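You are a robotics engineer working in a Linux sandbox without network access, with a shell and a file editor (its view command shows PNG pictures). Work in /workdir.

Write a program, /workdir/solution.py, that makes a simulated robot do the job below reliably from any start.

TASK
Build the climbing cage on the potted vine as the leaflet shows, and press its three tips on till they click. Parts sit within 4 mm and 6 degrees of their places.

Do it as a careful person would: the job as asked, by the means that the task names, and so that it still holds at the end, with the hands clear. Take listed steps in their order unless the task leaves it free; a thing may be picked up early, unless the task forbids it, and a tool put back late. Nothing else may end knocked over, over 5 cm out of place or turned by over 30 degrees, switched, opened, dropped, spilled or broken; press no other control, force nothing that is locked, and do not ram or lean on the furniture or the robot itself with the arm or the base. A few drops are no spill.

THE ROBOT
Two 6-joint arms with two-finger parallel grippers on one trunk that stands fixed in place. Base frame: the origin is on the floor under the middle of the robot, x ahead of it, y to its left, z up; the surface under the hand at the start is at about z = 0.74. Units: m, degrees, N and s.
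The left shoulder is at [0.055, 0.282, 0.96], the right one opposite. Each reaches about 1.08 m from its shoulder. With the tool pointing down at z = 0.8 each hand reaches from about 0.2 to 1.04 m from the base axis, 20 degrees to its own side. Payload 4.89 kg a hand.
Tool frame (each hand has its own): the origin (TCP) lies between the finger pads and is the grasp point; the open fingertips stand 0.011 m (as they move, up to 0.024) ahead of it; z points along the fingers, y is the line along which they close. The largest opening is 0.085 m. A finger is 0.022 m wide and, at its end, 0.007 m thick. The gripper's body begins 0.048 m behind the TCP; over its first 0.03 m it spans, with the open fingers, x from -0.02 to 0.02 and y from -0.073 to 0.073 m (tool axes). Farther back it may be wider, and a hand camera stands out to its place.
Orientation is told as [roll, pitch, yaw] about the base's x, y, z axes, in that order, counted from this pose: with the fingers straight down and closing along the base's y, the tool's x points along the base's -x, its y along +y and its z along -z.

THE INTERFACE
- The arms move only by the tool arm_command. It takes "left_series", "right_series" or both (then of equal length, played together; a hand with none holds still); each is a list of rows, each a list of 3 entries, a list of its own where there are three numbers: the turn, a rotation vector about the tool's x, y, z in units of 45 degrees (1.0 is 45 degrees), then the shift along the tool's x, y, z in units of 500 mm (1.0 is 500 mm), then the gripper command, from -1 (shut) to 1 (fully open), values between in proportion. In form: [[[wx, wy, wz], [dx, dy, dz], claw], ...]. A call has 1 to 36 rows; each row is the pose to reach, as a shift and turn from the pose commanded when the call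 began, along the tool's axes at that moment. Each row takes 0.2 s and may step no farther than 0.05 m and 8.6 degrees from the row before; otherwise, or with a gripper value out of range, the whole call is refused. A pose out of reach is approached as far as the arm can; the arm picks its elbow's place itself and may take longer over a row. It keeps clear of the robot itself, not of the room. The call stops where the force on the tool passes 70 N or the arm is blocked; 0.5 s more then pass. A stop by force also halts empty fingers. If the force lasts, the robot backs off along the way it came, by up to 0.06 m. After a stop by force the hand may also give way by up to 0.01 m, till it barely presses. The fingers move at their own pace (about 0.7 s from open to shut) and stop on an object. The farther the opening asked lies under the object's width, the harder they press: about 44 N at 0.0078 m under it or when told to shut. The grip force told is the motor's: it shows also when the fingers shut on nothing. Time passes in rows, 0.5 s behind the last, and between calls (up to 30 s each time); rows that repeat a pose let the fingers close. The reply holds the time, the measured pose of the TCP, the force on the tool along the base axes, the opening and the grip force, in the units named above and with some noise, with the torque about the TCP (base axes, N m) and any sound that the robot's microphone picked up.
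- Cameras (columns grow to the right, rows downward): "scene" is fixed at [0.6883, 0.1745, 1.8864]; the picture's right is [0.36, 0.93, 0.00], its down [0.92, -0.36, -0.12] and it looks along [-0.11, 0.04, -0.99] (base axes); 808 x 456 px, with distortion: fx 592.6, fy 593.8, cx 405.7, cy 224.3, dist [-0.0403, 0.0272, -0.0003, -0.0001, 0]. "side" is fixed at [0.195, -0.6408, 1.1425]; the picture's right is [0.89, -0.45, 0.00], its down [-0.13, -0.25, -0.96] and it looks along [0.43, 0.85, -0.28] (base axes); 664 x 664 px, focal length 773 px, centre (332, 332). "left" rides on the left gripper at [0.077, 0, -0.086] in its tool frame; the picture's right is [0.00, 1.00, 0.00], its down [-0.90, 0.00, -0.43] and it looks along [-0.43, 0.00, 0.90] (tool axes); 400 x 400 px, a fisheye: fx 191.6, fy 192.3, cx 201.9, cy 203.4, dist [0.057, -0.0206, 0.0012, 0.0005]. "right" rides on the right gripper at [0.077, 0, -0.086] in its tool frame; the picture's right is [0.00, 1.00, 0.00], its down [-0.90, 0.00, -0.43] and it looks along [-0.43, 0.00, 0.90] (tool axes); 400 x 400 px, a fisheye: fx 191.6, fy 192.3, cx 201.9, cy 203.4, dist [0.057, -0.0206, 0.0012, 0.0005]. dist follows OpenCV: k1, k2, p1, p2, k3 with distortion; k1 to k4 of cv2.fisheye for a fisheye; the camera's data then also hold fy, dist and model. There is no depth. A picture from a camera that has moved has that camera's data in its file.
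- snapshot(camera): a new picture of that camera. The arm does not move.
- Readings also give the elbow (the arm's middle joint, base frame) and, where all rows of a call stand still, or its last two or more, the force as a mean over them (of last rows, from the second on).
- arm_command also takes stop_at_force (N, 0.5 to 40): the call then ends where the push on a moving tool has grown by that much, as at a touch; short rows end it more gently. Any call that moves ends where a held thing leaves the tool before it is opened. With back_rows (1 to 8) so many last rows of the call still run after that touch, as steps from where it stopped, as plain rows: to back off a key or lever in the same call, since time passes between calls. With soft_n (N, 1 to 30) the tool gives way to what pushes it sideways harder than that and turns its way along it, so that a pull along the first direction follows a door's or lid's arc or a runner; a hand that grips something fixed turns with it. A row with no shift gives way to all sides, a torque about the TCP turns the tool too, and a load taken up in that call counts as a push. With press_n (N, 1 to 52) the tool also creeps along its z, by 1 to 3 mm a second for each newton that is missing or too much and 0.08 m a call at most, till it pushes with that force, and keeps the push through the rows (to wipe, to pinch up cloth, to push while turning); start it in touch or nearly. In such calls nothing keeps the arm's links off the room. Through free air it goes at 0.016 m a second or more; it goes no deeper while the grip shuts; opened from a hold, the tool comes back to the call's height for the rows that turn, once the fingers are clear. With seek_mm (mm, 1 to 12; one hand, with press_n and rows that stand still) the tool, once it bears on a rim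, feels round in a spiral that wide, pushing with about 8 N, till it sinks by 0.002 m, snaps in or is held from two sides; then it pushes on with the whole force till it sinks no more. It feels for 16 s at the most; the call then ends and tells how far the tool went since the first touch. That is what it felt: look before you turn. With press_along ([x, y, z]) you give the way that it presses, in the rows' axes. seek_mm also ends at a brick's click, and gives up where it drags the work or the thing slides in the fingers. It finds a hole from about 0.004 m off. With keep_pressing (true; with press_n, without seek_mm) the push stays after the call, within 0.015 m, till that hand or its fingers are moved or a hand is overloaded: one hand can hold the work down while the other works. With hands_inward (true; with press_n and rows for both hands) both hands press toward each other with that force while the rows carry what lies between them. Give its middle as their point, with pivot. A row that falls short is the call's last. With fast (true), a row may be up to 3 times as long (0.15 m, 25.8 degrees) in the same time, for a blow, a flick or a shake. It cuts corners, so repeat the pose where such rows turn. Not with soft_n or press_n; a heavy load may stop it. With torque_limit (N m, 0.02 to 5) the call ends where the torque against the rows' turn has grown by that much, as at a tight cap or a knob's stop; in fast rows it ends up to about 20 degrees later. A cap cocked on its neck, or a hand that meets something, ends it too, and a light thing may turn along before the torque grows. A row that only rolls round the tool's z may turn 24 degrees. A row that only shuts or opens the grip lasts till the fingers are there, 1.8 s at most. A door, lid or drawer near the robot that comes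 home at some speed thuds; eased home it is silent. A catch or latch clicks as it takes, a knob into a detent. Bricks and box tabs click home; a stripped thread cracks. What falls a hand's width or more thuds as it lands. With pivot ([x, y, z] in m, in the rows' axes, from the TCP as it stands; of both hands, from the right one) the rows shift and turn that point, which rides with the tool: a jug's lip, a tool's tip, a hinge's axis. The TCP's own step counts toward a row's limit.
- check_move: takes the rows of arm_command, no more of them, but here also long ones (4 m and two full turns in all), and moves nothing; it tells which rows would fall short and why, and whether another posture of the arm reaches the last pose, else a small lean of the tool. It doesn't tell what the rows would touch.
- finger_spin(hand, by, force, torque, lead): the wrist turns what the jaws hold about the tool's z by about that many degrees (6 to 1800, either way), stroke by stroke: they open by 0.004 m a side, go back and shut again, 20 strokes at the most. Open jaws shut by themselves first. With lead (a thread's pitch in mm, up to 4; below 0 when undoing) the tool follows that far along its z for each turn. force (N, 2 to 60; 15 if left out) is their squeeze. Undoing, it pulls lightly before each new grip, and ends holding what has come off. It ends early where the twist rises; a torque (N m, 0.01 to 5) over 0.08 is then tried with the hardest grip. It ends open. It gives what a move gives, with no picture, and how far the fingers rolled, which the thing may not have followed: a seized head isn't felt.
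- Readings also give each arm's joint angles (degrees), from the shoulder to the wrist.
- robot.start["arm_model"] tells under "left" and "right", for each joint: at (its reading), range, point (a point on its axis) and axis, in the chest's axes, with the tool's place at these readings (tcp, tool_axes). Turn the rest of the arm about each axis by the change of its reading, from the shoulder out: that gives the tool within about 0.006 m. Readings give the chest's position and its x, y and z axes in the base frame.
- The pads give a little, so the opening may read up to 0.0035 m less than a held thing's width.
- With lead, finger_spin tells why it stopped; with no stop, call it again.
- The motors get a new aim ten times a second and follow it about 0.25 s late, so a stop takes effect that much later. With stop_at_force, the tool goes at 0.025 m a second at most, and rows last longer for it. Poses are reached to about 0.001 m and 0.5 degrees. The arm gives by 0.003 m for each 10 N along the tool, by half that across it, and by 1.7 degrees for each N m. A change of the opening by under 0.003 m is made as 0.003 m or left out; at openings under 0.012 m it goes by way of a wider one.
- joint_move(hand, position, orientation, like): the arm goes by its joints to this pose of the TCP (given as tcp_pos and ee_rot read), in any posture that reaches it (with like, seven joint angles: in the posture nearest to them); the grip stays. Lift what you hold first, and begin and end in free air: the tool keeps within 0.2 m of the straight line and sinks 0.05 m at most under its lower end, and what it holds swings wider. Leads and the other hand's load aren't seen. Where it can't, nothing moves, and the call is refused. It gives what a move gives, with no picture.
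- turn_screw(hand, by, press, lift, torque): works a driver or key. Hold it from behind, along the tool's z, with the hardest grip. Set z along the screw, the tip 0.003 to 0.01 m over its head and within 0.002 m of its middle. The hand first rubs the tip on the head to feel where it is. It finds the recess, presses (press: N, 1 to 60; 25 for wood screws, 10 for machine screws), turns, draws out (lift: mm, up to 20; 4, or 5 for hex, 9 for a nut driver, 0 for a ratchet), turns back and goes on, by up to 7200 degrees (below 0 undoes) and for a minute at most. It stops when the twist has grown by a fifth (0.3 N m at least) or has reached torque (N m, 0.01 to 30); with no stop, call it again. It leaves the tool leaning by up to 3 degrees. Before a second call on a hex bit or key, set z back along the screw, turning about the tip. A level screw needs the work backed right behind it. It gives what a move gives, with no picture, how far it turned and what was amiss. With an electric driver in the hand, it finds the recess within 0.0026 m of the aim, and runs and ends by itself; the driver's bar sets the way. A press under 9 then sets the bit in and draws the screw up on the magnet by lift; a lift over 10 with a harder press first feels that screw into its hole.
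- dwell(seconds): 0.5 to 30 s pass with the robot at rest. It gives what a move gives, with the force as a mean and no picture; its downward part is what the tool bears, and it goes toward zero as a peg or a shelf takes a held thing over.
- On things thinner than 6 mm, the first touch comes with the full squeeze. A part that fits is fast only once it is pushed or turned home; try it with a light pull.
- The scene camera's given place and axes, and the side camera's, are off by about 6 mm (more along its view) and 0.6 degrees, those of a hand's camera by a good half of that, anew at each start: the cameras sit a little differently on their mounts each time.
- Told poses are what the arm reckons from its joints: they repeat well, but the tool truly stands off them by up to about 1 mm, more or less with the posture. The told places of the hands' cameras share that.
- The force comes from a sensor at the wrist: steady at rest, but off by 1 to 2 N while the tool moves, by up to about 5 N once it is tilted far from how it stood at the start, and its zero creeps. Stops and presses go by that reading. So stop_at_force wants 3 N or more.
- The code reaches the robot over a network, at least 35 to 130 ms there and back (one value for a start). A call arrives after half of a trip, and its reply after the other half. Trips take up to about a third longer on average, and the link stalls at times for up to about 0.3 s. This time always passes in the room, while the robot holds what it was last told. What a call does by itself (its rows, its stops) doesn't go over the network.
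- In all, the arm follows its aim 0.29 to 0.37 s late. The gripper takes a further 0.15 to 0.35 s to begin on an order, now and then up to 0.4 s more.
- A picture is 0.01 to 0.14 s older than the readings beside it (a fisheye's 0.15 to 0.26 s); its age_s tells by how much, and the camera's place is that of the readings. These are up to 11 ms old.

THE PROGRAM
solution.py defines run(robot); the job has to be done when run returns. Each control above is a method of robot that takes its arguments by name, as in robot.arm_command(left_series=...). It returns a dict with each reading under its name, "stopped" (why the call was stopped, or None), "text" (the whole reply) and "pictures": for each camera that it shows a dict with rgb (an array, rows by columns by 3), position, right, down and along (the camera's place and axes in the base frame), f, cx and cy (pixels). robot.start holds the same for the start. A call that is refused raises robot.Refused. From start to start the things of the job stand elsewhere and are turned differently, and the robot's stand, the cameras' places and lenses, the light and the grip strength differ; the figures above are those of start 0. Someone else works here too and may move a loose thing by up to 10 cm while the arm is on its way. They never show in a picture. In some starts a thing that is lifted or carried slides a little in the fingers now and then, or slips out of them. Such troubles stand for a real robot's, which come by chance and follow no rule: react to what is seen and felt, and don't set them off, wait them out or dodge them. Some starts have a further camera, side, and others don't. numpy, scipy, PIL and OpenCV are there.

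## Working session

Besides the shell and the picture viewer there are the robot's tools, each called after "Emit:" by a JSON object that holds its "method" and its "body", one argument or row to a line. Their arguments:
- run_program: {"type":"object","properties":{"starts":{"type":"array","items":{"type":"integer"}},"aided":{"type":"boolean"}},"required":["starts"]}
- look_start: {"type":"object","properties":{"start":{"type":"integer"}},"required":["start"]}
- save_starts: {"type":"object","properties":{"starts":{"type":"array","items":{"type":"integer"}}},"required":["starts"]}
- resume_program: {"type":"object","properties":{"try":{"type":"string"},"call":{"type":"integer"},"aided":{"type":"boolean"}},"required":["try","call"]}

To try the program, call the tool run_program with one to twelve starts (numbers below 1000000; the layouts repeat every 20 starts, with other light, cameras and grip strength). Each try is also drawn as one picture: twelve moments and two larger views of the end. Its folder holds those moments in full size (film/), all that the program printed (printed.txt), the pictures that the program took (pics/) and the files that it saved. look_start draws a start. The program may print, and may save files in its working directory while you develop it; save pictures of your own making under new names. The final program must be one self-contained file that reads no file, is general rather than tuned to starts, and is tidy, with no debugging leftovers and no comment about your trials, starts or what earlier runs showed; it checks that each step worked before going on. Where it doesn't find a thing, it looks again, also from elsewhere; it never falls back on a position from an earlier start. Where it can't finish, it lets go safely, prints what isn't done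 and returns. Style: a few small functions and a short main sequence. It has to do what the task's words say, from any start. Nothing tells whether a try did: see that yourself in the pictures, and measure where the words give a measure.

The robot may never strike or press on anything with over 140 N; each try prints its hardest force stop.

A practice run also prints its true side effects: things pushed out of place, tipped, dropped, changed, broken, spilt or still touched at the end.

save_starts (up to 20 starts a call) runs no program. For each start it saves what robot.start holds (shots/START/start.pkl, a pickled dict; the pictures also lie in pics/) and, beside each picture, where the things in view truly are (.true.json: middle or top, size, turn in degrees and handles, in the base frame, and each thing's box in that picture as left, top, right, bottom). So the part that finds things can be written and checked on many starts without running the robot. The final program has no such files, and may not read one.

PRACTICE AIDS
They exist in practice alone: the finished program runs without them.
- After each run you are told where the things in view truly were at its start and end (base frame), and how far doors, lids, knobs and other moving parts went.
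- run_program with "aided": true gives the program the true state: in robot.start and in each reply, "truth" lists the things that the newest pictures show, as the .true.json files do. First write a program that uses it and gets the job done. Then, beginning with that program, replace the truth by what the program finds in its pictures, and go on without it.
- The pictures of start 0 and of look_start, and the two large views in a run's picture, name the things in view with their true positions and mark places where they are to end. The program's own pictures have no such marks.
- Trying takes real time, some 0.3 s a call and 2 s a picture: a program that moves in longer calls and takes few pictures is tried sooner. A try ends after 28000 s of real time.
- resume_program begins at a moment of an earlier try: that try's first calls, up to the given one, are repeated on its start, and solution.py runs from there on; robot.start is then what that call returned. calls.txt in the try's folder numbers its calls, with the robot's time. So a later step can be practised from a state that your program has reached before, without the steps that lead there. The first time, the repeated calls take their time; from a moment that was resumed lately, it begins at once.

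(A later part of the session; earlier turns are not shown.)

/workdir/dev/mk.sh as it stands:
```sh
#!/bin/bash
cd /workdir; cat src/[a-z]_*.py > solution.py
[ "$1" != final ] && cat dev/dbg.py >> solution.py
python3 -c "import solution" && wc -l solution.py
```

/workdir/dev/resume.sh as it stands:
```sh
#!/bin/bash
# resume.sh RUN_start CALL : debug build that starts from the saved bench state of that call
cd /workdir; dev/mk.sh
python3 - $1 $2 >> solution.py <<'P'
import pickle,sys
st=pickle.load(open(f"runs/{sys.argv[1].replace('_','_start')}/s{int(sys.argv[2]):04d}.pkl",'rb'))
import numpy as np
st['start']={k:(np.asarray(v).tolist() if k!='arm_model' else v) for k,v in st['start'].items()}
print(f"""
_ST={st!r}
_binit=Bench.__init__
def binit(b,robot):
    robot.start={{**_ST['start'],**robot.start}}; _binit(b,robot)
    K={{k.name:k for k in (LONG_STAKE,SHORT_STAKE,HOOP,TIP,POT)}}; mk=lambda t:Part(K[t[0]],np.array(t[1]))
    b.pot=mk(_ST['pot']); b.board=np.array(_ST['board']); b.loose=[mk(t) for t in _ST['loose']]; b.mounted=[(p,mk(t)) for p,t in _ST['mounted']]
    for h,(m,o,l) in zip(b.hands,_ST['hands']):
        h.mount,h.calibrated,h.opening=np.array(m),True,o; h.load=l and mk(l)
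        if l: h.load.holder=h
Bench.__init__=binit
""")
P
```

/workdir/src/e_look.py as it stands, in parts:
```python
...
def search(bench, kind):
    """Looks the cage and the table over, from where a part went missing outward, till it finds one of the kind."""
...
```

View /workdir/v/a.png

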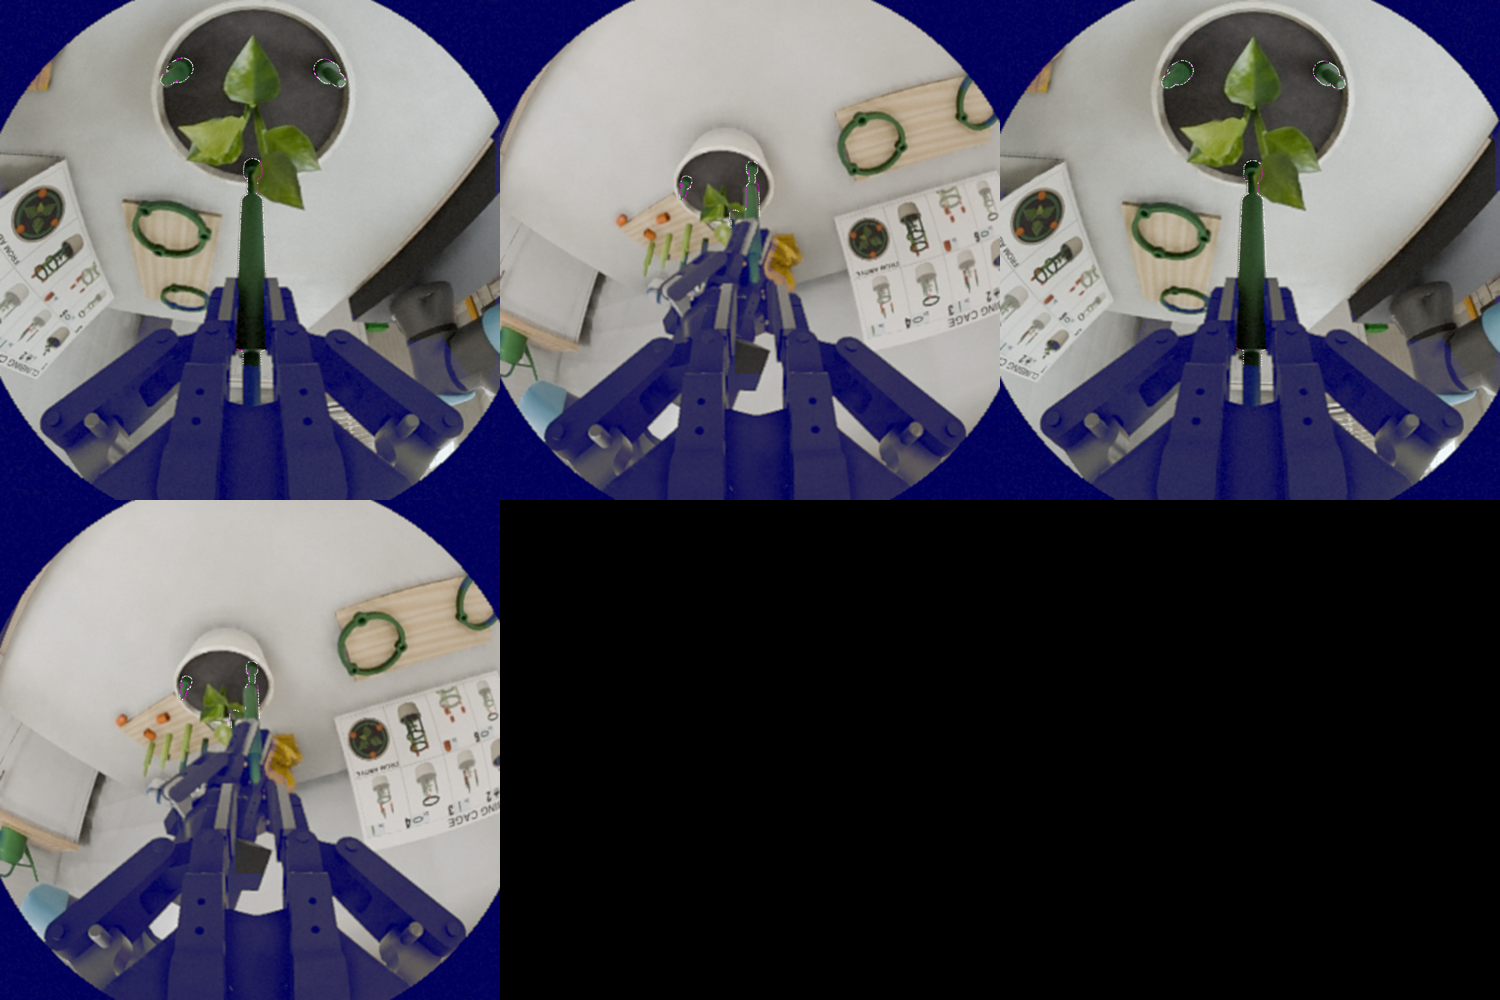

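```bash
cd /workdir && cat > dev/t_ins.py <<'E'
import re,glob,sys,numpy as np
for run in sys.argv[1:]:
    res={}
    for f in sorted(glob.glob(f'runs/{run}_*/log.txt')):
        kind=None; fault=False; nfit=0
        for l in open(f):
            m=re.search(r'\| (\w[\w ]*)\* ',l)
            if m: kind=m.group(1); nfit+=1
            if 'FAULT tilt' in l: fault=True
            m=re.search(r"n(\d+) \{'stop_at_force': 5\}.*err \[(.*?)\] F\[(.*?)\]",l)
            if m and kind and int(m.group(1))>=15 and nfit:
                e=np.array(m.group(2).replace('-',' -').split(),float); F=np.array(m.group(3).replace('-',' -').split(),float)
                if not fault: res.setdefault(kind,[]).append((e[2],np.hypot(*F[:2]),nfit,f.split('/')[1]))
                fault=False; nfit=0
    for k,v in res.items():
        a=np.array([x[:3] for x in v]); lim=13 if k=='tip' else 7
        print(run,k,len(v),'short',[(x[3][9:],x[0]) for x in v if x[0]>lim],'lateral',np.round(np.percentile(a[:,1],[50,90,100]),1),'fits',round(a[:,2].mean(),2))
E
python3 dev/t_ins.py 017 018 022
```

```text
017 long stake 36 short [] lateral [1.1 2.6 4.4] fits 2.08
017 hoop 24 short [] lateral [0.6 1.1 2. ] fits 2.0
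017 short stake 36 short [] lateral [0.9 2.  3. ] fits 2.17
017 tip 36 short [] lateral [1.2 2.4 3. ] fits 2.31
018 long stake 39 short [('71', np.float64(19.4)), ('77', np.float64(20.3)), ('77', np.float64(20.4))] lateral [1.3 3.1 4.8] fits 2.13
018 hoop 24 short [] lateral [0.7 1.4 2.3] fits 2.0
018 short stake 36 short [] lateral [1.3 2.4 3.4] fits 2.03
018 tip 34 short [] lateral [2.1 3.5 5.4] fits 2.18
022 long stake 26 short [('76', np.float64(23.0)), ('76', np.float64(13.2))] lateral [1.5 2.5 3.2] fits 2.12
022 hoop 16 short [] lateral [0.7 0.9 1.2] fits 2.0
022 short stake 16 short [] lateral [1.2 1.7 2.2] fits 2.0
022 tip 24 short [] lateral [1.6 3.1 4. ] fits 2.29
```

```bash
cd /workdir && ls runs/019_start205 runs/020_start205 runs/021_start205 | head -60; head -5 runs/019_start205/calls.txt; grep -n "stop_at_force" runs/019_start205/calls.txt | cut -c1-170 | sed -n 1,40p; head -30 runs/021_start205/log.txt 2>/dev/null | cut -c1-200
```

```text
runs/019_start205:
calls.txt
film
film.png
pics
printed.txt
solution.py

runs/020_start205:
calls.txt
film
film.png
pics
printed.txt
solution.py

runs/021_start205:
calls.txt
film
film.png
pics
printed.txt
solution.py
1 0.1 s check_move
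2 3.1 s arm_command
3 3.2 s check_move
4 5.8 s arm_command
5 5.9 s check_move
```

```bash
cd /workdir && cat runs/019_start205/printed.txt runs/020_start205/printed.txt runs/021_start205/printed.txt; wc -l runs/02[01]_start205/calls.txt; cat runs/020_start205/solution.py | head -30; tail -3 runs/02[01]_start205/calls.txt; grep -n snapshot runs/019_start205/calls.txt | awk '{printf "%s@%s ",$1,$2}' | sed 's/[0-9]*://g'; cat dev/t_stuck.py | head -30
```

```text
Setback: the hoop won't go on.
Setback: there is no room to lay the hoop down.
Setback: there is no room to lay the hoop down.
Setback: there is no room to lay the hoop down.
Setback: there is no room to lay the hoop down.
Not mounted: hoop, tip, tip, tip.
{'name': 'long stake', 'centre': [0.577, 0.126, 0.894], 'size': [0.016, 0.016, 0.128], 'yaw': -41.0, 'tilt': 0, 'foot_top_z': [0.83, 0.958]}
{'name': 'long stake', 'centre': [0.575, 0.221, 0.894], 'size': [0.016, 0.016, 0.128], 'yaw': -3.0, 'tilt': 0, 'foot_top_z': [0.83, 0.958]}
{'name': 'long stake', 'centre': [0.658, 0.176, 0.894], 'size': [0.016, 0.016, 0.128], 'yaw': -87.0, 'tilt': 0, 'foot_top_z': [0.83, 0.958]}
{'name': 'cage hoop', 'centre': [0.606, 0.175, 1.098], 'size': [0.124, 0.118, 0.012], 'yaw': 2.0, 'tilt': 0, 'foot_top_z': [1.091, 1.104]}
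{'name': 'short stake', 'centre': [0.577, 0.127, 0.988], 'size': [0.016, 0.016, 0.093], 'yaw': -44.0, 'tilt': 0, 'foot_top_z': [0.942, 1.035]}
{'name': 'short stake', 'centre': [0.572, 0.217, 0.989], 'size': [0.016, 0.016, 0.093], 'yaw': -42.0, 'tilt': 7, 'foot_top_z': [0.941, 1.036]}
{'name': 'short stake', 'centre': [0.659, 0.176, 0.988], 'size': [0.016, 0.016, 0.093], 'yaw': -58.0, 'tilt': 0, 'foot_top_z': [0.942, 1.035]}
{'name': 'cage hoop', 'centre': [0.601, 0.17, 0.936], 'size': [0.124, 0.118, 0.012], 'yaw': -118.0, 'tilt': 0, 'foot_top_z': [0.93, 0.942]}
stopped in row 18 (right hand): the force on the tool changed by as much as was asked; the commanded pose now lies on the row's line, as far along as the tool got
seated [0.5718, 0.2108, 0.9925] [-0.2, -37.8, 75.0] [1.8, 1.0, 0.8] [-0.22, 0.22, 0.14] 0.0156
    [0.573, 0.216, 0.989] 8 [0.941, 1.036]
open [0.5718, 0.2108, 0.9925] [-0.2, -37.8, 75.0] [1.9, 0.7, 0.9] [-0.19, 0.24, 0.15] 0.0251
    [0.572, 0.218, 0.989] 6 [0.942, 1.036]
back [0.563, 0.1813, 1.0323] [-0.2, -37.8, 75.0] [2.7, 0.8, -0.1] [-0.1, 0.34, 0.19] 0.0251
    [0.572, 0.218, 0.989] 6 [0.942, 1.036]
  415 runs/020_start205/calls.txt
  335 runs/021_start205/calls.txt
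  750 total
def run(robot):
    r = robot.snapshot(camera="left")
    for t in r["truth"] if isinstance(r["truth"], list) else r["truth"]["things"]:
        if "stake" in t["name"] and "tip" not in t["name"] and "board" not in t["name"] or "hoop" in t["name"]:
            print({k: v for k, v in t.items() if k not in ("box", "boxes")})
8@10.2 12@13.6 18@22.0 22@25.3 26@30.5 30@36.0 34@40.4 38@45.3 42@48.6 46@52.0 50@61.2 54@66.0 58@70.5 62@75.3 68@92.7 72@96.0 76@99.4 80@108.1 84@112.9 88@117.4 92@122.2 96@126.9 101@144.5 105@150.0 109@155.5 122@179.9 123@180.1 126@183.2 127@183.4 133@196.5 134@196.7 140@206.2 144@211.6 148@217.4 161@241.9 162@242.1 165@245.3 166@245.4 172@258.2 173@258.3 180@269.2 184@274.7 188@281.5 200@305.3 201@305.5 204@308.8 205@308.9 211@321.9 212@322.1 218@331.1 222@336.6 226@342.3 238@363.5 239@363.7 242@367.2 243@367.5 249@380.2 250@380.4 256@389.4 260@394.9 264@400.4 277@422.7 278@422.8 281@426.4 282@426.5 288@437.2 289@437.4 295@447.2 299@452.6 303@458.0 316@482.5 317@482.6 320@486.3 321@486.5 324@489.1 325@489.2 331@500.1 332@500.4 338@510.0 342@515.5 346@521.4 358@544.1 359@544.2 362@547.9 363@548.1 369@559.1 370@559.3 376@570.1 380@575.6 384@582.3 397@607.2 398@607.4 401@611.3 402@611.4 407@617.6 408@617.8 420@637.4 424@642.9 428@648.1 438@669.9 439@670.0 442@673.7 443@673.8 448@681.2 449@681.4 452@684.4 453@684.5 467@707.9 471@711.3 475@716.9 479@722.5 483@727.6 493@751.7 497@755.1 501@760.9 505@766.5 509@771.7 519@797.2 523@800.5 527@806.1 531@811.7 535@816.9 545@841.9 549@845.3 553@850.5 557@856.0 561@861.2 exec(open('/workdir/dev/rv.py').read().split("if __name__")[0])
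r='018_66'; b=state(r,471); d=raw(r,105)
for h in b.hands: put(h,d['hands'][h.name][0],d['hands'][h.name][1]); h.reaches=lambda *a:True
h=b.hands[0]; sp=Space(b,h,NARROW)
print('base',h.base,'tool',h.tool[:3,3],h.tool[:3,2],'posture',h.posture(h.tool)[1:],'wrist',wrist(h.tool)); print(sp.excess(h.tool,h.posture(h.tool))*1e3,sp.room(h.tool))
print('rest',sp.excess(h.rest,h.posture(h.rest))*1e3)
for k,route in enumerate(routes(h,h.rest)):
    w=h.way(route,15*MM); ex=np.array([sp.excess(t,h.posture(t)) for t in w]); print(k,ex.max(0)*1e3,min(sp.room(t) for t in w))
print(free_route(b,h,h.rest) is not None)tail: option used in invalid context -- 3
```

```bash
cd /workdir && grep -n "== fetch" runs/022_start205/log.txt | head -12; ls runs/022_start205/s0*.pkl | tr '\n' ' '
```

```text
52:== fetch #96 long stake
79:== fetch #134 long stake
115:== fetch #184 long stake
143:== fetch #223 hoop
202:== fetch #308 hoop
238:== fetch #364 short stake
266:== fetch #403 short stake
296:== fetch #443 short stake
324:== fetch #482 hoop
382:== fetch #559 hoop
410:== fetch #598 tip
459:== fetch #660 tip
runs/022_start205/s0000.pkl runs/022_start205/s0096.pkl runs/022_start205/s0105.pkl runs/022_start205/s0112.pkl runs/022_start205/s0134.pkl runs/022_start205/s0144.pkl runs/022_start205/s0151.pkl runs/022_start205/s0184.pkl runs/022_start205/s0195.pkl runs/022_start205/s0202.pkl runs/022_start205/s0223.pkl runs/022_start205/s0233.pkl runs/022_start205/s0240.pkl runs/022_start205/s0247.pkl runs/022_start205/s0308.pkl runs/022_start205/s0336.pkl runs/022_start205/s0343.pkl runs/022_start205/s0364.pkl runs/022_start205/s0374.pkl runs/022_start205/s0381.pkl runs/022_start205/s0403.pkl runs/022_start205/s0413.pkl runs/022_start205/s0420.pkl runs/022_start205/s0443.pkl runs/022_start205/s0453.pkl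 runs/022_start205/s0460.pkl runs/022_start205/s0482.pkl runs/022_start205/s0492.pkl runs/022_start205/s0499.pkl runs/022_start205/s0501.pkl runs/022_start205/s0526.pkl runs/022_start205/s0559.pkl runs/022_start205/s0569.pkl runs/022_start205/s0576.pkl runs/022_start205/s0598.pkl runs/022_start205/s0608.pkl runs/022_start205/s0617.pkl runs/022_start205/s0630.pkl runs/022_start205/s0637.pkl runs/022_start205/s0660.pkl runs/022_start205/s0670.pkl runs/022_start205/s0678.pkl runs/022_start205/s0701.pkl runs/022_start205/s0711.pkl runs/022_start205/s0719.pkl 
```

```bash
cd /workdir && dev/resume.sh 022_205 482 && tail -12 solution.py | cut -c1-150
```

```text
1471 solution.py

_ST={'start': {'arm_model': {'left': {'at': [-0.68, 7.04, 0.0, 87.24, 94.27, 90.02, -0.73], 'range': [[-170.0, 170.0], [-95.0, 112.0], [0.0, 0.0], [2.
_binit=Bench.__init__
def binit(b,robot):
    robot.start={**_ST['start'],**robot.start}; _binit(b,robot)
    K={k.name:k for k in (LONG_STAKE,SHORT_STAKE,HOOP,TIP,POT)}; mk=lambda t:Part(K[t[0]],np.array(t[1]))
    b.pot=mk(_ST['pot']); b.board=np.array(_ST['board']); b.loose=[mk(t) for t in _ST['loose']]; b.mounted=[(p,mk(t)) for p,t in _ST['mounted']]
    for h,(m,o,l) in zip(b.hands,_ST['hands']):
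        h.mount,h.calibrated,h.opening=np.array(m),True,o; h.load=l and mk(l)
        if l: h.load.holder=h
Bench.__init__=binit
```

Emit:
{"method": "resume_program", "body": {
  "try": "019_start205",
  "call": 370,
  "aided": true
}}

```text
start 205: the program ran to its end; ended at 1233 s after 450 calls; force stops 0; side effects: none; picture: runs/023_start205/film.png
truly, at the start (base frame, m): potted vine middle [0.603, 0.175, 0.825], turned -89.0 degrees; long stake middle [0.648, 0.042, 0.813], turned -90.0 degrees; long stake middle [0.648, -0.02, 0.813], turned -90.0 degrees; long stake middle [0.648, -0.082, 0.813], turned -90.0 degrees; cage hoop middle [0.59, 0.593, 0.755], turned 9.0 degrees; short stake middle [0.59, 0.042, 0.795], turned -90.0 degrees; short stake middle [0.59, -0.02, 0.795], turned -90.0 degrees; short stake middle [0.59, -0.082, 0.795], turned -90.0 degrees; cage hoop middle [0.576, 0.395, 0.755], turned -100.0 degrees; stake tip middle [0.703, -0.015, 0.75], turned -92.0 degrees; stake tip middle [0.478, -0.064, 0.75], turned 44.0 degrees; stake tip middle [0.557, -0.064, 0.759], turned 172.0 degrees; stake board middle [0.59, -0.02, 0.753], turned -90.0 degrees; tea towel middle [0.806, -0.182, 0.763], its own corners [[0.816, -0.044, 0.741], [0.737, -0.189, 0.741], [0.878, -0.29, 0.741], [0.884, -0.15, 0.752]], 23% lying open; fittings board middle [0.86, 0.44, 1.392], turned -90.0 degrees; hoop board middle [0.604, 0.516, 0.744], turned -81.0 degrees
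truly, at the end (base frame, m): potted vine middle [0.603, 0.175, 0.825], turned -89.0 degrees; long stake middle [0.577, 0.126, 0.894], turned -41.0 degrees; long stake middle [0.575, 0.221, 0.894], turned -3.0 degrees; long stake middle [0.658, 0.176, 0.894], turned -87.0 degrees; cage hoop middle [0.607, 0.174, 1.013], turned 1.0 degrees; short stake middle [0.576, 0.126, 0.988], turned -41.0 degrees; short stake middle [0.575, 0.221, 0.988], turned -88.0 degrees; short stake middle [0.658, 0.175, 0.988], turned -59.0 degrees; cage hoop middle [0.601, 0.171, 0.936], turned -118.0 degrees; stake tip middle [0.576, 0.126, 1.034], turned 150.0 degrees; stake tip middle [0.575, 0.221, 1.033], turned -157.0 degrees; stake tip middle [0.658, 0.175, 1.033], turned 150.0 degrees; hoop board middle [0.604, 0.516, 0.744], turned -81.0 degrees
Setback: the hoop slipped out.
Setback: the hoop slipped out.
The cage is built and its tips are pressed on.
troubles ['#120', '#120', '#200', '#200'] heard ['thud', 'thud', 'snap', 'snap', 'snap'] mounted 11 cpu 74
```

```bash
cd /workdir && grep -v "^  t.* [lr] n[0-9]*  at.*j6 -\?[0-9]* $" runs/023_start205/log.txt | cut -c1-230 | head -100
```

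```text
== build #0
== locate_pot #5
 fit#0 [0, 1, 2, 3] [602.7 173.4 740. ] 0.43/119 0.85/117 0.66/138 0.67/137 0.84/648 0.93/150 0.75/226 | short stake [576.7 125.9 942. ] lean 0.4/41 m0.83/246 moved [ 0.7 -0.8  0. ] 0.4deg
 fit#1 [0, 1, 2, 3] [603.8 174.  739.8] 0.41/114 0.85/115 0.67/137 0.68/141 0.84/645 0.91/148 0.74/226 | short stake [577.6 126.4 941.9] lean 0.4/50 m0.83/246 moved [-12.3  -5.   -0.1] 0.4deg
 fit#2 [0, 1, 2, 3] [604.4 174.  739.7] 0.41/114 0.82/111 0.65/132 0.64/134 0.84/637 0.93/149 0.58/173 | short stake [578.  126.5 941.8] lean 0.4/36 m0.83/245 moved [-9.7 -8.6 -0.2] 0.4deg
 fit#3 [0, 1, 2, 3] [604.2 172.8 739.8] 0.41/116 0.83/111 0.66/135 0.69/141 0.84/645 0.93/154 0.76/228 | short stake [578.1 125.3 942.1] lean 0.4/52 m0.83/239 moved [-17.9   7.3   0.1] 0.4deg
 fit#4 [0, 1, 2, 3] [602.6 173.5 740. ] 0.44/124 0.86/117 0.66/134 0.69/143 0.83/650 0.92/154 0.74/217 | short stake [576.6 126.1 942.1] lean 0.4/44 m0.83/245 moved [ 0.6 -1.3  0.1] 0.4deg
== check_pot #23 left
 fit#5 [4, 5, 6] [603.3 173.9 740.1] 0.64/139 0.85/185 0.75/172 0.89/169 0.85/862 0.94/253 0.74/353 | short stake [577.1 126.1 942.3] lean 0.2/49 m0.88/416 moved [0.9 0.3 0.3] 0.2deg
 fit#6 [4, 5, 6] [603.9 173.3 740.1] 0.64/141 0.85/186 0.75/169 0.87/168 0.85/859 0.94/256 0.75/368 | short stake [577.7 125.5 942.3] lean 0.2/68 m0.87/405 moved [-9.1  8.1  0.3] 0.2deg
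 fit#7 [4, 5, 6] [604.2 174.6 740. ] 0.62/127 0.89/181 0.73/152 0.88/176 0.86/873 0.93/254 0.34/170 | short stake [577.6 126.8 942.4] lean 0.1/17 m0.89/432 moved [-0.9 -7.8  0.4] 0.1deg
 fit#8 [4, 5, 6] [605.  173.9 740. ] 0.62/138 0.86/187 0.76/183 0.87/166 0.85/861 0.93/244 0.54/251 | short stake [578.4 126.1 942.4] lean 0.2/38 m0.89/436 moved [-20.3   0.7   0.4] 0.2deg
 fit#9 [4, 5, 6] [603.2 173.9 740.2] 0.62/135 0.84/185 0.75/169 0.89/171 0.85/870 0.94/253 0.75/355 | short stake [577.  126.1 942.4] lean 0.2/54 m0.87/413 moved [0.6 1.  0.4] 0.2deg
 fit#10 [4, 5, 6] short stake [577.1 126.4 942.4] lean 0.1/-23 m0.89/434 moved [0.1 0.8 0.3] 0.1deg
 fit#11 [4, 5, 6] short stake [575.7 221.7 942.8] lean 6.0/-124 m0.81/397 moved [1.  0.8 0.7] 6.0deg
 fit#12 [4, 5, 6] short stake [659.  175.3 942.2] lean 0.4/-13 m0.93/246 moved [0.7 0.1 0.1] 0.4deg
== locate_parts #35
 find#13 hoop [7, 8, 9]  [587.5 592.  748.9] lean 0.3/3 m0.93/1096
 find#14 tip [10, 11, 12]  [554.7 -78.8 759.4] lean 90.8/82 m1.00/185;  [468.  -54.2 749.6] lean 89.4/-47 m1.00/179;  [716.6 -16.2 749.5] lean 88.3/177 m1.00/138
== fetch #61 short stake
== inspect #61 left short stake [575.7 221.7 942.8] lean 6.0/-124 m0.81/397
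 find#15 short stake [13, 14]  [575.7 221.3 942.6] lean 6.0/-124 m0.81/202
== take #71 left short stake [575.7 221.3 942.6] lean 6.0/-124 m0.81/397
 fit#16 [15] short stake [575.8 221.5 942.3] lean 5.8/-122 m0.97/155 moved [ 0.   0.2 -0.3] 0.3deg
  t664.4 #77 l n8 {'stop_at_force': 6} at [568.3 216.6 992. ] err [ 0.  -0.4 -0.4] F[-1.2 -1.7 -2.9] gap 27.4 j6 9 
== mount #78 left
== try_on #80 left
  t676.0 #83 l n14 {'stop_at_force': 5} at [ 571.3  223.6 1035.2] err [ 0.1 -0.2 -0.9] F[-0.3 -0.3 -3.8] gap 15.2 j6 -44 
 fit#17 [16, 17] [603.7 174.1 740. ] 0.55/80 0.89/67 0.74/135 0.70/101 0.90/474 0.92/89 0.86/164 | short stake* [21.7  0.3 44.6] lean 149.7/180 m0.89/102 moved [ 0.8  0.1 -1. ] 0.4deg
 fit#18 [18, 19] [603.6 173.9 739.8] 0.53/78 0.95/75 0.78/152 0.71/106 0.93/452 0.95/75 0.84/140 | short stake* [21.2  0.5 44.9] lean 150.3/-180 m0.94/109 moved [-0.5  0.2  0.4] 0.6deg
  t692.6 #94 l n18 {'stop_at_force': 5} at [572.8 223.7 992. ] err [0.5 0.  2.7] F[-0.5 -0.9 -2.8] gap 15.2 j6 -44 |stopped in row 18 (left hand): the force on the tool changed by as much as was asked; the commanded pose now lies 
== let_go #94 left
 fit#19 [20, 21] [603.4 173.9 739.7] 0.48/73 0.93/63 0.71/106 0.72/103 0.91/415 0.65/81 0.88/143 | short stake [575.3 221.2 941.7] lean 0.3/-31 m0.91/264 moved [-0.3 -0.1 -0.7] 0.1deg
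== fetch #99 hoop
== inspect #99 left hoop [587.5 592.  748.9] lean 0.3/3 m0.93/1096
 find#20 hoop [22, 23]  [587.4 591.9 749.2] lean 0.4/11 m0.97/1073
== take #109 left hoop [587.4 591.9 749.2] lean 0.4/11 m0.97/1096
 fit#21 [24] hoop [587.2 591.7 749.6] lean 0.1/-45 m0.95/404 moved [-0.2 -0.2  0.3] 0.3deg
  t722.9 #115 l n8 {'stop_at_force': 6} at [606.5 644.  775.7] err [-0.6  0.6  0.6] F[-0.8  0.6  0.4] gap 20.1 j6 -56 
== mount #116 left
== try_on #118 left
  ** heard thud call 120
  t732.9 #120 l n36  at [ 617.9  432.9 1088.6] err [-12.3 210.1  -0.7] F[-0.6  0.2  0.1] gap 0.0 j6 -40 |stopped in row 22 (left hand): the held thing left the tool; the commanded pose is now the measured one
!! TROUBLE try_on the left hand did not get there: stopped in row 22 (left hand): the held thing left the tool; the commanded pose is now the measured one
!! TROUBLE mount the hoop slipped out
== build #120
== locate_pot #123
 fit#22 [25, 26, 27, 28] [603.2 173.7 740. ] 0.49/132 0.83/91 0.67/138 0.72/148 0.83/646 0.86/136 0.86/249 | short stake [575.4 220.7 942.1] lean 0.3/32 m0.81/242 moved [-2.1 -0.9  0.1] 0.3deg
 fit#23 [25, 26, 27, 28] [604.4 173.9 739.9] 0.44/114 0.83/87 0.65/136 0.69/149 0.84/641 0.85/133 0.84/245 | short stake [576.5 221.1 942. ] lean 0.2/30 m0.80/241 moved [-15.5  -4.9  -0. ] 0.2deg
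 fit#24 [25, 26, 27, 28] [604.2 174.2 739.9] 0.47/123 0.85/90 0.66/141 0.72/148 0.84/649 0.86/134 0.86/249 | short stake [576.2 221.3 942. ] lean 0.3/34 m0.82/244 moved [-5.5 -5.  -0. ] 0.3deg
 fit#25 [25, 26, 27, 28] [605.  173.1 739.8] 0.45/122 0.83/91 0.66/138 0.70/148 0.84/649 0.86/134 0.86/254 | short stake [577.  220.3 941.9] lean 0.3/52 m0.82/247 moved [-14.7   7.4  -0.1] 0.3deg
 fit#26 [25, 26, 27, 28] [603.1 173.7 740.1] 0.48/133 0.83/91 0.65/136 0.74/153 0.84/647 0.85/135 0.84/244 | short stake [575.2 220.7 942.1] lean 0.3/31 m0.81/242 moved [ 0.3 -0.3  0.1] 0.3deg
== check_pot #141 left
 fit#27 [29, 30, 31] [603.5 173.9 740.1] 0.60/138 0.84/186 0.76/167 0.86/167 0.85/857 0.92/240 0.91/434 | short stake [575.6 221.  942.2] lean 0.1/-99 m0.81/394 moved [-0.5 -1.3  0.2] 0.1deg
 fit#28 [29, 30, 31] [604.2 173.3 740.1] 0.60/138 0.84/183 0.77/166 0.86/169 0.85/853 0.93/239 0.91/435 | short stake [576.1 220.4 942.2] lean 0.1/-30 m0.81/397 moved [-3.7  7.3  0.2] 0.1deg
 fit#29 [29, 30, 31] [604.3 174.5 740. ] 0.62/139 0.84/176 0.76/170 0.90/174 0.85/855 0.92/232 0.92/447 | short stake [576.5 221.6 942.3] lean 0.1/-86 m0.70/330 moved [-11.7  -8.6   0.3] 0.1deg
 fit#30 [29, 30, 31] [602.7 173.9 740. ] 0.63/135 0.85/182 0.74/166 0.89/170 0.85/848 0.93/238 0.41/200 | short stake [574.6 221.  942.3] lean 0.4/-13 m0.81/409 moved [-2.2 -7.   0.3] 0.4deg
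 fit#31 [29, 30, 31] [603.6 173.9 740.1] 0.62/141 0.83/186 0.77/169 0.86/166 0.85/855 0.92/242 0.91/438 | short stake [575.6 220.9 942.2] lean 0.1/-84 m0.81/391 moved [-0.2 -0.5  0.2] 0.1deg
 fit#32 [29, 30, 31] short stake [575.6 220.9 942.3] lean 0.0/-97 m0.81/401 moved [ 0.4 -0.1  0.2] 0.0deg
 fit#33 [29, 30, 31] short stake [576.9 126.3 942.7] lean 0.1/-42 m0.90/458 moved [-0.1  0.5  0.6] 0.1deg
 fit#34 [29, 30, 31] short stake [658.8 174.9 941.9] lean 0.3/2 m0.93/232 moved [ 0.2 -0.  -0.2] 0.3deg
== locate_parts #153
 find#35 hoop [32, 33, 34]  [594.8 393.1 748.7] lean 0.5/-26 m0.92/1133
 find#36 tip [35, 36, 37]  [467.9 -54.3 750. ] lean 91.6/-46 m1.00/199;  [554.6 -79.  760.2] lean 92.9/82 m1.00/189;  [693.9 -16.3 752.4] lean 98.5/0 m1.00/134
== fetch #179 hoop
== inspect #179 left hoop [594.8 393.1 748.7] lean 0.5/-26 m0.92/1133
 find#37 hoop [38, 39]  [594.8 393.2 749.3] lean 0.3/-3 m0.92/1024
== take #189 left hoop [594.8 393.2 749.3] lean 0.3/-3 m0.92/1133
 fit#38 [40] hoop [594.8 392.9 749.4] lean 0.3/-60 m0.95/406 moved [ 0.  -0.3  0.1] 0.3deg
  t833.8 #195 l n9 {'stop_at_force': 6} at [619.1 442.9 775.1] err [-0.   0.3 -0.1] F[-0.5  0.4  0.2] gap 20.1 j6 -42 
== mount #196 left
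== try_on #198 left
  ** heard thud call 200
  t843.2 #200 l n31  at [ 620.7  417.6 1068.3] err [-10.  195.2 -20.9] F[-0.5  0.4 -0.3] gap 0.0 j6 -40 |stopped in row 18 (left hand): the held thing left the tool; the commanded pose is now the measured one
!! TROUBLE try_on the left hand did not get there: stopped in row 18 (left hand): the held thing left the tool; the commanded pose is now the measured one
!! TROUBLE mount the hoop slipped out
== build #200
== locate_pot #203
 fit#39 [41, 42, 43, 44] [603.2 173.8 740.2] 0.43/119 0.84/93 0.67/139 0.73/149 0.85/662 0.85/129 0.86/249 | short stake [575.4 220.9 942.2] lean 0.2/43 m0.82/248 moved [-2.1 -0.8  0.2] 0.2deg
 fit#40 [41, 42, 43, 44] [604.1 174.4 740. ] 0.46/123 0.86/95 0.66/140 0.74/153 0.85/650 0.87/129 0.87/247 | short stake [576.1 221.4 942.1] lean 0.2/45 m0.82/245 moved [-5.5 -4.8  0.1] 0.2deg
 fit#41 [41, 42, 43, 44] [604.7 174.3 739.9] 0.46/125 0.82/91 0.64/133 0.75/152 0.85/654 0.87/131 0.87/237 | short stake [576.7 221.5 942.2] lean 0.1/66 m0.83/248 moved [-19.3  -8.5   0.2] 0.1deg
 fit#42 [41, 42, 43, 44] [605.  173.3 739.9] 0.45/120 0.85/94 0.65/131 0.74/151 0.84/660 0.87/132 0.86/248 | short stake [577.  220.5 942.1] lean 0.2/68 m0.83/247 moved [-15.    6.5   0.1] 0.2deg
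 fit#43 [41, 42, 43, 44] [603.1 173.8 740.2] 0.43/119 0.85/93 0.66/141 0.73/152 0.84/657 0.86/133 0.86/243 | short stake [575.2 220.8 942.3] lean 0.2/40 m0.82/245 moved [ 0.1 -0.2  0.3] 0.2deg
== check_pot #221 left
 fit#44 [45, 46, 47] [603.7 174.1 740.1] 0.61/128 0.87/191 0.81/182 0.80/159 0.85/861 0.92/246 0.89/423 | short stake [575.7 221.1 942.3] lean 0.1/-62 m0.80/389 moved [-1.8 -0.9  0.3] 0.1deg
 fit#45 [45, 46, 47] [604.3 173.5 740.1] 0.61/129 0.87/191 0.82/183 0.83/167 0.85/864 0.92/246 0.88/423 | short stake [576.3 220.5 942.3] lean 0.1/-54 m0.80/393 moved [-3.5  7.3  0.3] 0.1deg
 fit#46 [45, 46, 47] [604.4 174.6 740. ] 0.62/132 0.89/187 0.73/156 0.81/158 0.86/858 0.95/243 0.88/412 | short stake [576.5 221.7 942.4] lean 0.1/-87 m0.68/325 moved [-11.6  -8.7   0.4] 0.1deg
 fit#47 [45, 46, 47] [602.5 174.1 740.1] 0.62/130 0.87/193 0.81/182 0.79/158 0.85/857 0.93/244 0.89/415 | short stake [574.5 221.  942.4] lean 0.2/-39 m0.81/393 moved [ 6.1 -4.2  0.4] 0.2deg
 fit#48 [45, 46, 47] [603.6 174.1 740.1] 0.61/128 0.86/191 0.81/184 0.81/162 0.85/859 0.93/250 0.89/419 | short stake [575.7 221.  942.3] lean 0.1/-69 m0.81/397 moved [-0.1 -0.5  0.3] 0.1deg
 fit#49 [45, 46, 47] short stake [575.7 221.1 942.4] lean 0.1/-73 m0.81/406 moved [-0.2  0.5  0.3] 0.1deg
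 fit#50 [45, 46, 47] short stake [577.1 126.3 942.5] lean 0.2/-19 m0.89/448 moved [-0.6  1.   0.4] 0.2deg
 fit#51 [45, 46, 47] short stake [659.4 175.  942.2] lean 0.3/119 m0.92/236 moved [0.1 0.5 0.1] 0.3deg
== locate_parts #233
 find#52 hoop [48, 49, 50]  [597.  393.8 748.4] lean 0.4/-35 m0.93/1172
 find#53 tip [51, 52, 53]  [467.9 -54.4 750. ] lean 91.0/-46 m1.00/202;  [554.5 -79.  760.1] lean 92.4/82 m1.00/189;  [716.5 -16.3 749.4] lean 87.7/178 m1.00/142
== fetch #259 hoop
== inspect #259 left hoop [597.  393.8 748.4] lean 0.4/-35 m0.93/1172
 find#54 hoop [54, 55]  [597.  393.8 749.2] lean 0.3/-8 m0.92/1040
== take #269 left hoop [597.  393.8 749.2] lean 0.3/-8 m0.92/1172
 fit#55 [56] hoop [596.8 393.8 749.6] lean 0.4/-80 m0.92/392 moved [-0.1 -0.   0.4] 0.4deg
```

```bash
cd /workdir && for f in runs/01[0-8]_*/log.txt runs/02[23]_*/log.txt; do awk -v f=$(dirname $f | sed 's/runs.//') '/^== take/{k=$5" "$6; h=$4} /held thing left/&&/^  t/{print f, h, k, $0}' $f | cut -c1-190; done 2>/dev/null | sed 's/|stopped//; s/the held.*//' 
```

```text
012_start32 left hoop [656.3   t540.9 #305 l n26  at [ 576.4  688.9 1020.3] err [-26.9 427.3 -68.9] F[-0.1 -0.6 -0.1] gap 0.0 j6 -29  in row 8 (left hand): 
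013_start41 left hoop [554.2   t345.9 #189 l n15  at [ 482.9  325.5 1071.6] err [  82.9 -184.5   -8.4] F[ 0.7  0.1 -0.2] gap 0.0 j6 -12  in row 9 (left hand): 
013_start41 right tip [   t1140.3 #618 r n20  at [446.9  -6.  939. ] err [ -73.6 -155.5 -148.8] F[ 1.5 -0.4 -0.2] gap 0.0 j6 7  in row 9 (right hand): 
013_start55 left hoop [521.1   t339.2 #184 l n19  at [ 422.1  439.7 1078.4] err [ 22.1 -70.3  -1.6] F[0.6 0.7 0.4] gap 0.0 j6 -26  in row 17 (left hand): 
017_start44 right tip [   t674.7 #447 r n29  at [420.  -69.7 857.3] err [-108.6 -226.  -232.8] F[ 2.1 -2.  -0.6] gap 0.0 j6 -8  in row 4 (right hand): 
017_start47 right short stake   t403.5 #272 r n35  at [ 597.1   45.6 1000.6] err [  66.7 -204.5  -35.7] F[0.1 0.1 1.4] gap 0.0 j6 -28  in row 21 (right hand): 
017_start47 left hoop [627.9   t717.2 #493 l n36  at [630.  588.4 906.7] err [  48.2  351.8 -182.8] F[ 0.   0.  -0.2] gap 0.0 j6 -47  in row 7 (left hand): 
017_start56 left hoop [553.9   t651.9 #444 l n7  at [531.1 661.4 800.3] err [-0.2 -0.4 -0.1] F[-0.1  0.6 -0.4] gap 0.0 j6 -18  in row 7 (left hand): 
017_start56 left hoop [553.4   t760.6 #524 l n38  at [533.3 548.1 951.4] err [  -6.2  357.6 -137.9] F[-0.3  1.1  0. ] gap 0.0 j6 -24  in row 12 (left hand): 
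018_start63 left hoop [658.4   t349.0 #234 l n1 {'stop_at_force': 5} at [ 596.4  304.9 1013.4] err [-0.5  1.   1.1] F[-0.2  0.1 -0.3] gap 0.0 j6 17  in row 1 (left hand): 
018_start63 right tip [774.3   t1060.2 #704 r n26  at [534.9 -15.1 819.5] err [151.7   5.1  23.7] F[ 0.6 -1.1  0.2] gap 0.0 j6 30  in row 17 (right hand): 
022_start205 left hoop [577.2   t368.7 #247 r n16  at [ 403.9 -307.5 1078.8] err [-122.9 -437.2   14. ] F[ 0.8 -0.7  0.1] gap 20.1 j6 -6  in row 1 (left hand): 
022_start72 left hoop [656.7   t601.7 #402 l n26  at [ 563.1  629.2 1013.6] err [163.1 119.2 -66.4] F[-0.3  1.1 -1.2] gap 0.0 j6 -29  in row 11 (left hand): 
023_start205 left hoop [587.4   t732.9 #120 l n36  at [ 617.9  432.9 1088.6] err [-12.3 210.1  -0.7] F[-0.6  0.2  0.1] gap 0.0 j6 -40  in row 22 (left hand): 
023_start205 left hoop [594.8   t843.2 #200 l n31  at [ 620.7  417.6 1068.3] err [-10.  195.2 -20.9] F[-0.5  0.4 -0.3] gap 0.0 j6 -40  in row 18 (left hand): 
```

```bash
cd /workdir && dev/mk.sh final && cp solution.py dev/final_024.py && grep -n "pickle\|open(\|truth\|FAULT" solution.py; python3 -m pyflakes solution.py 2>&1 | head
```

```text
1397 solution.py
python3.13: No module named pyflakes
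```

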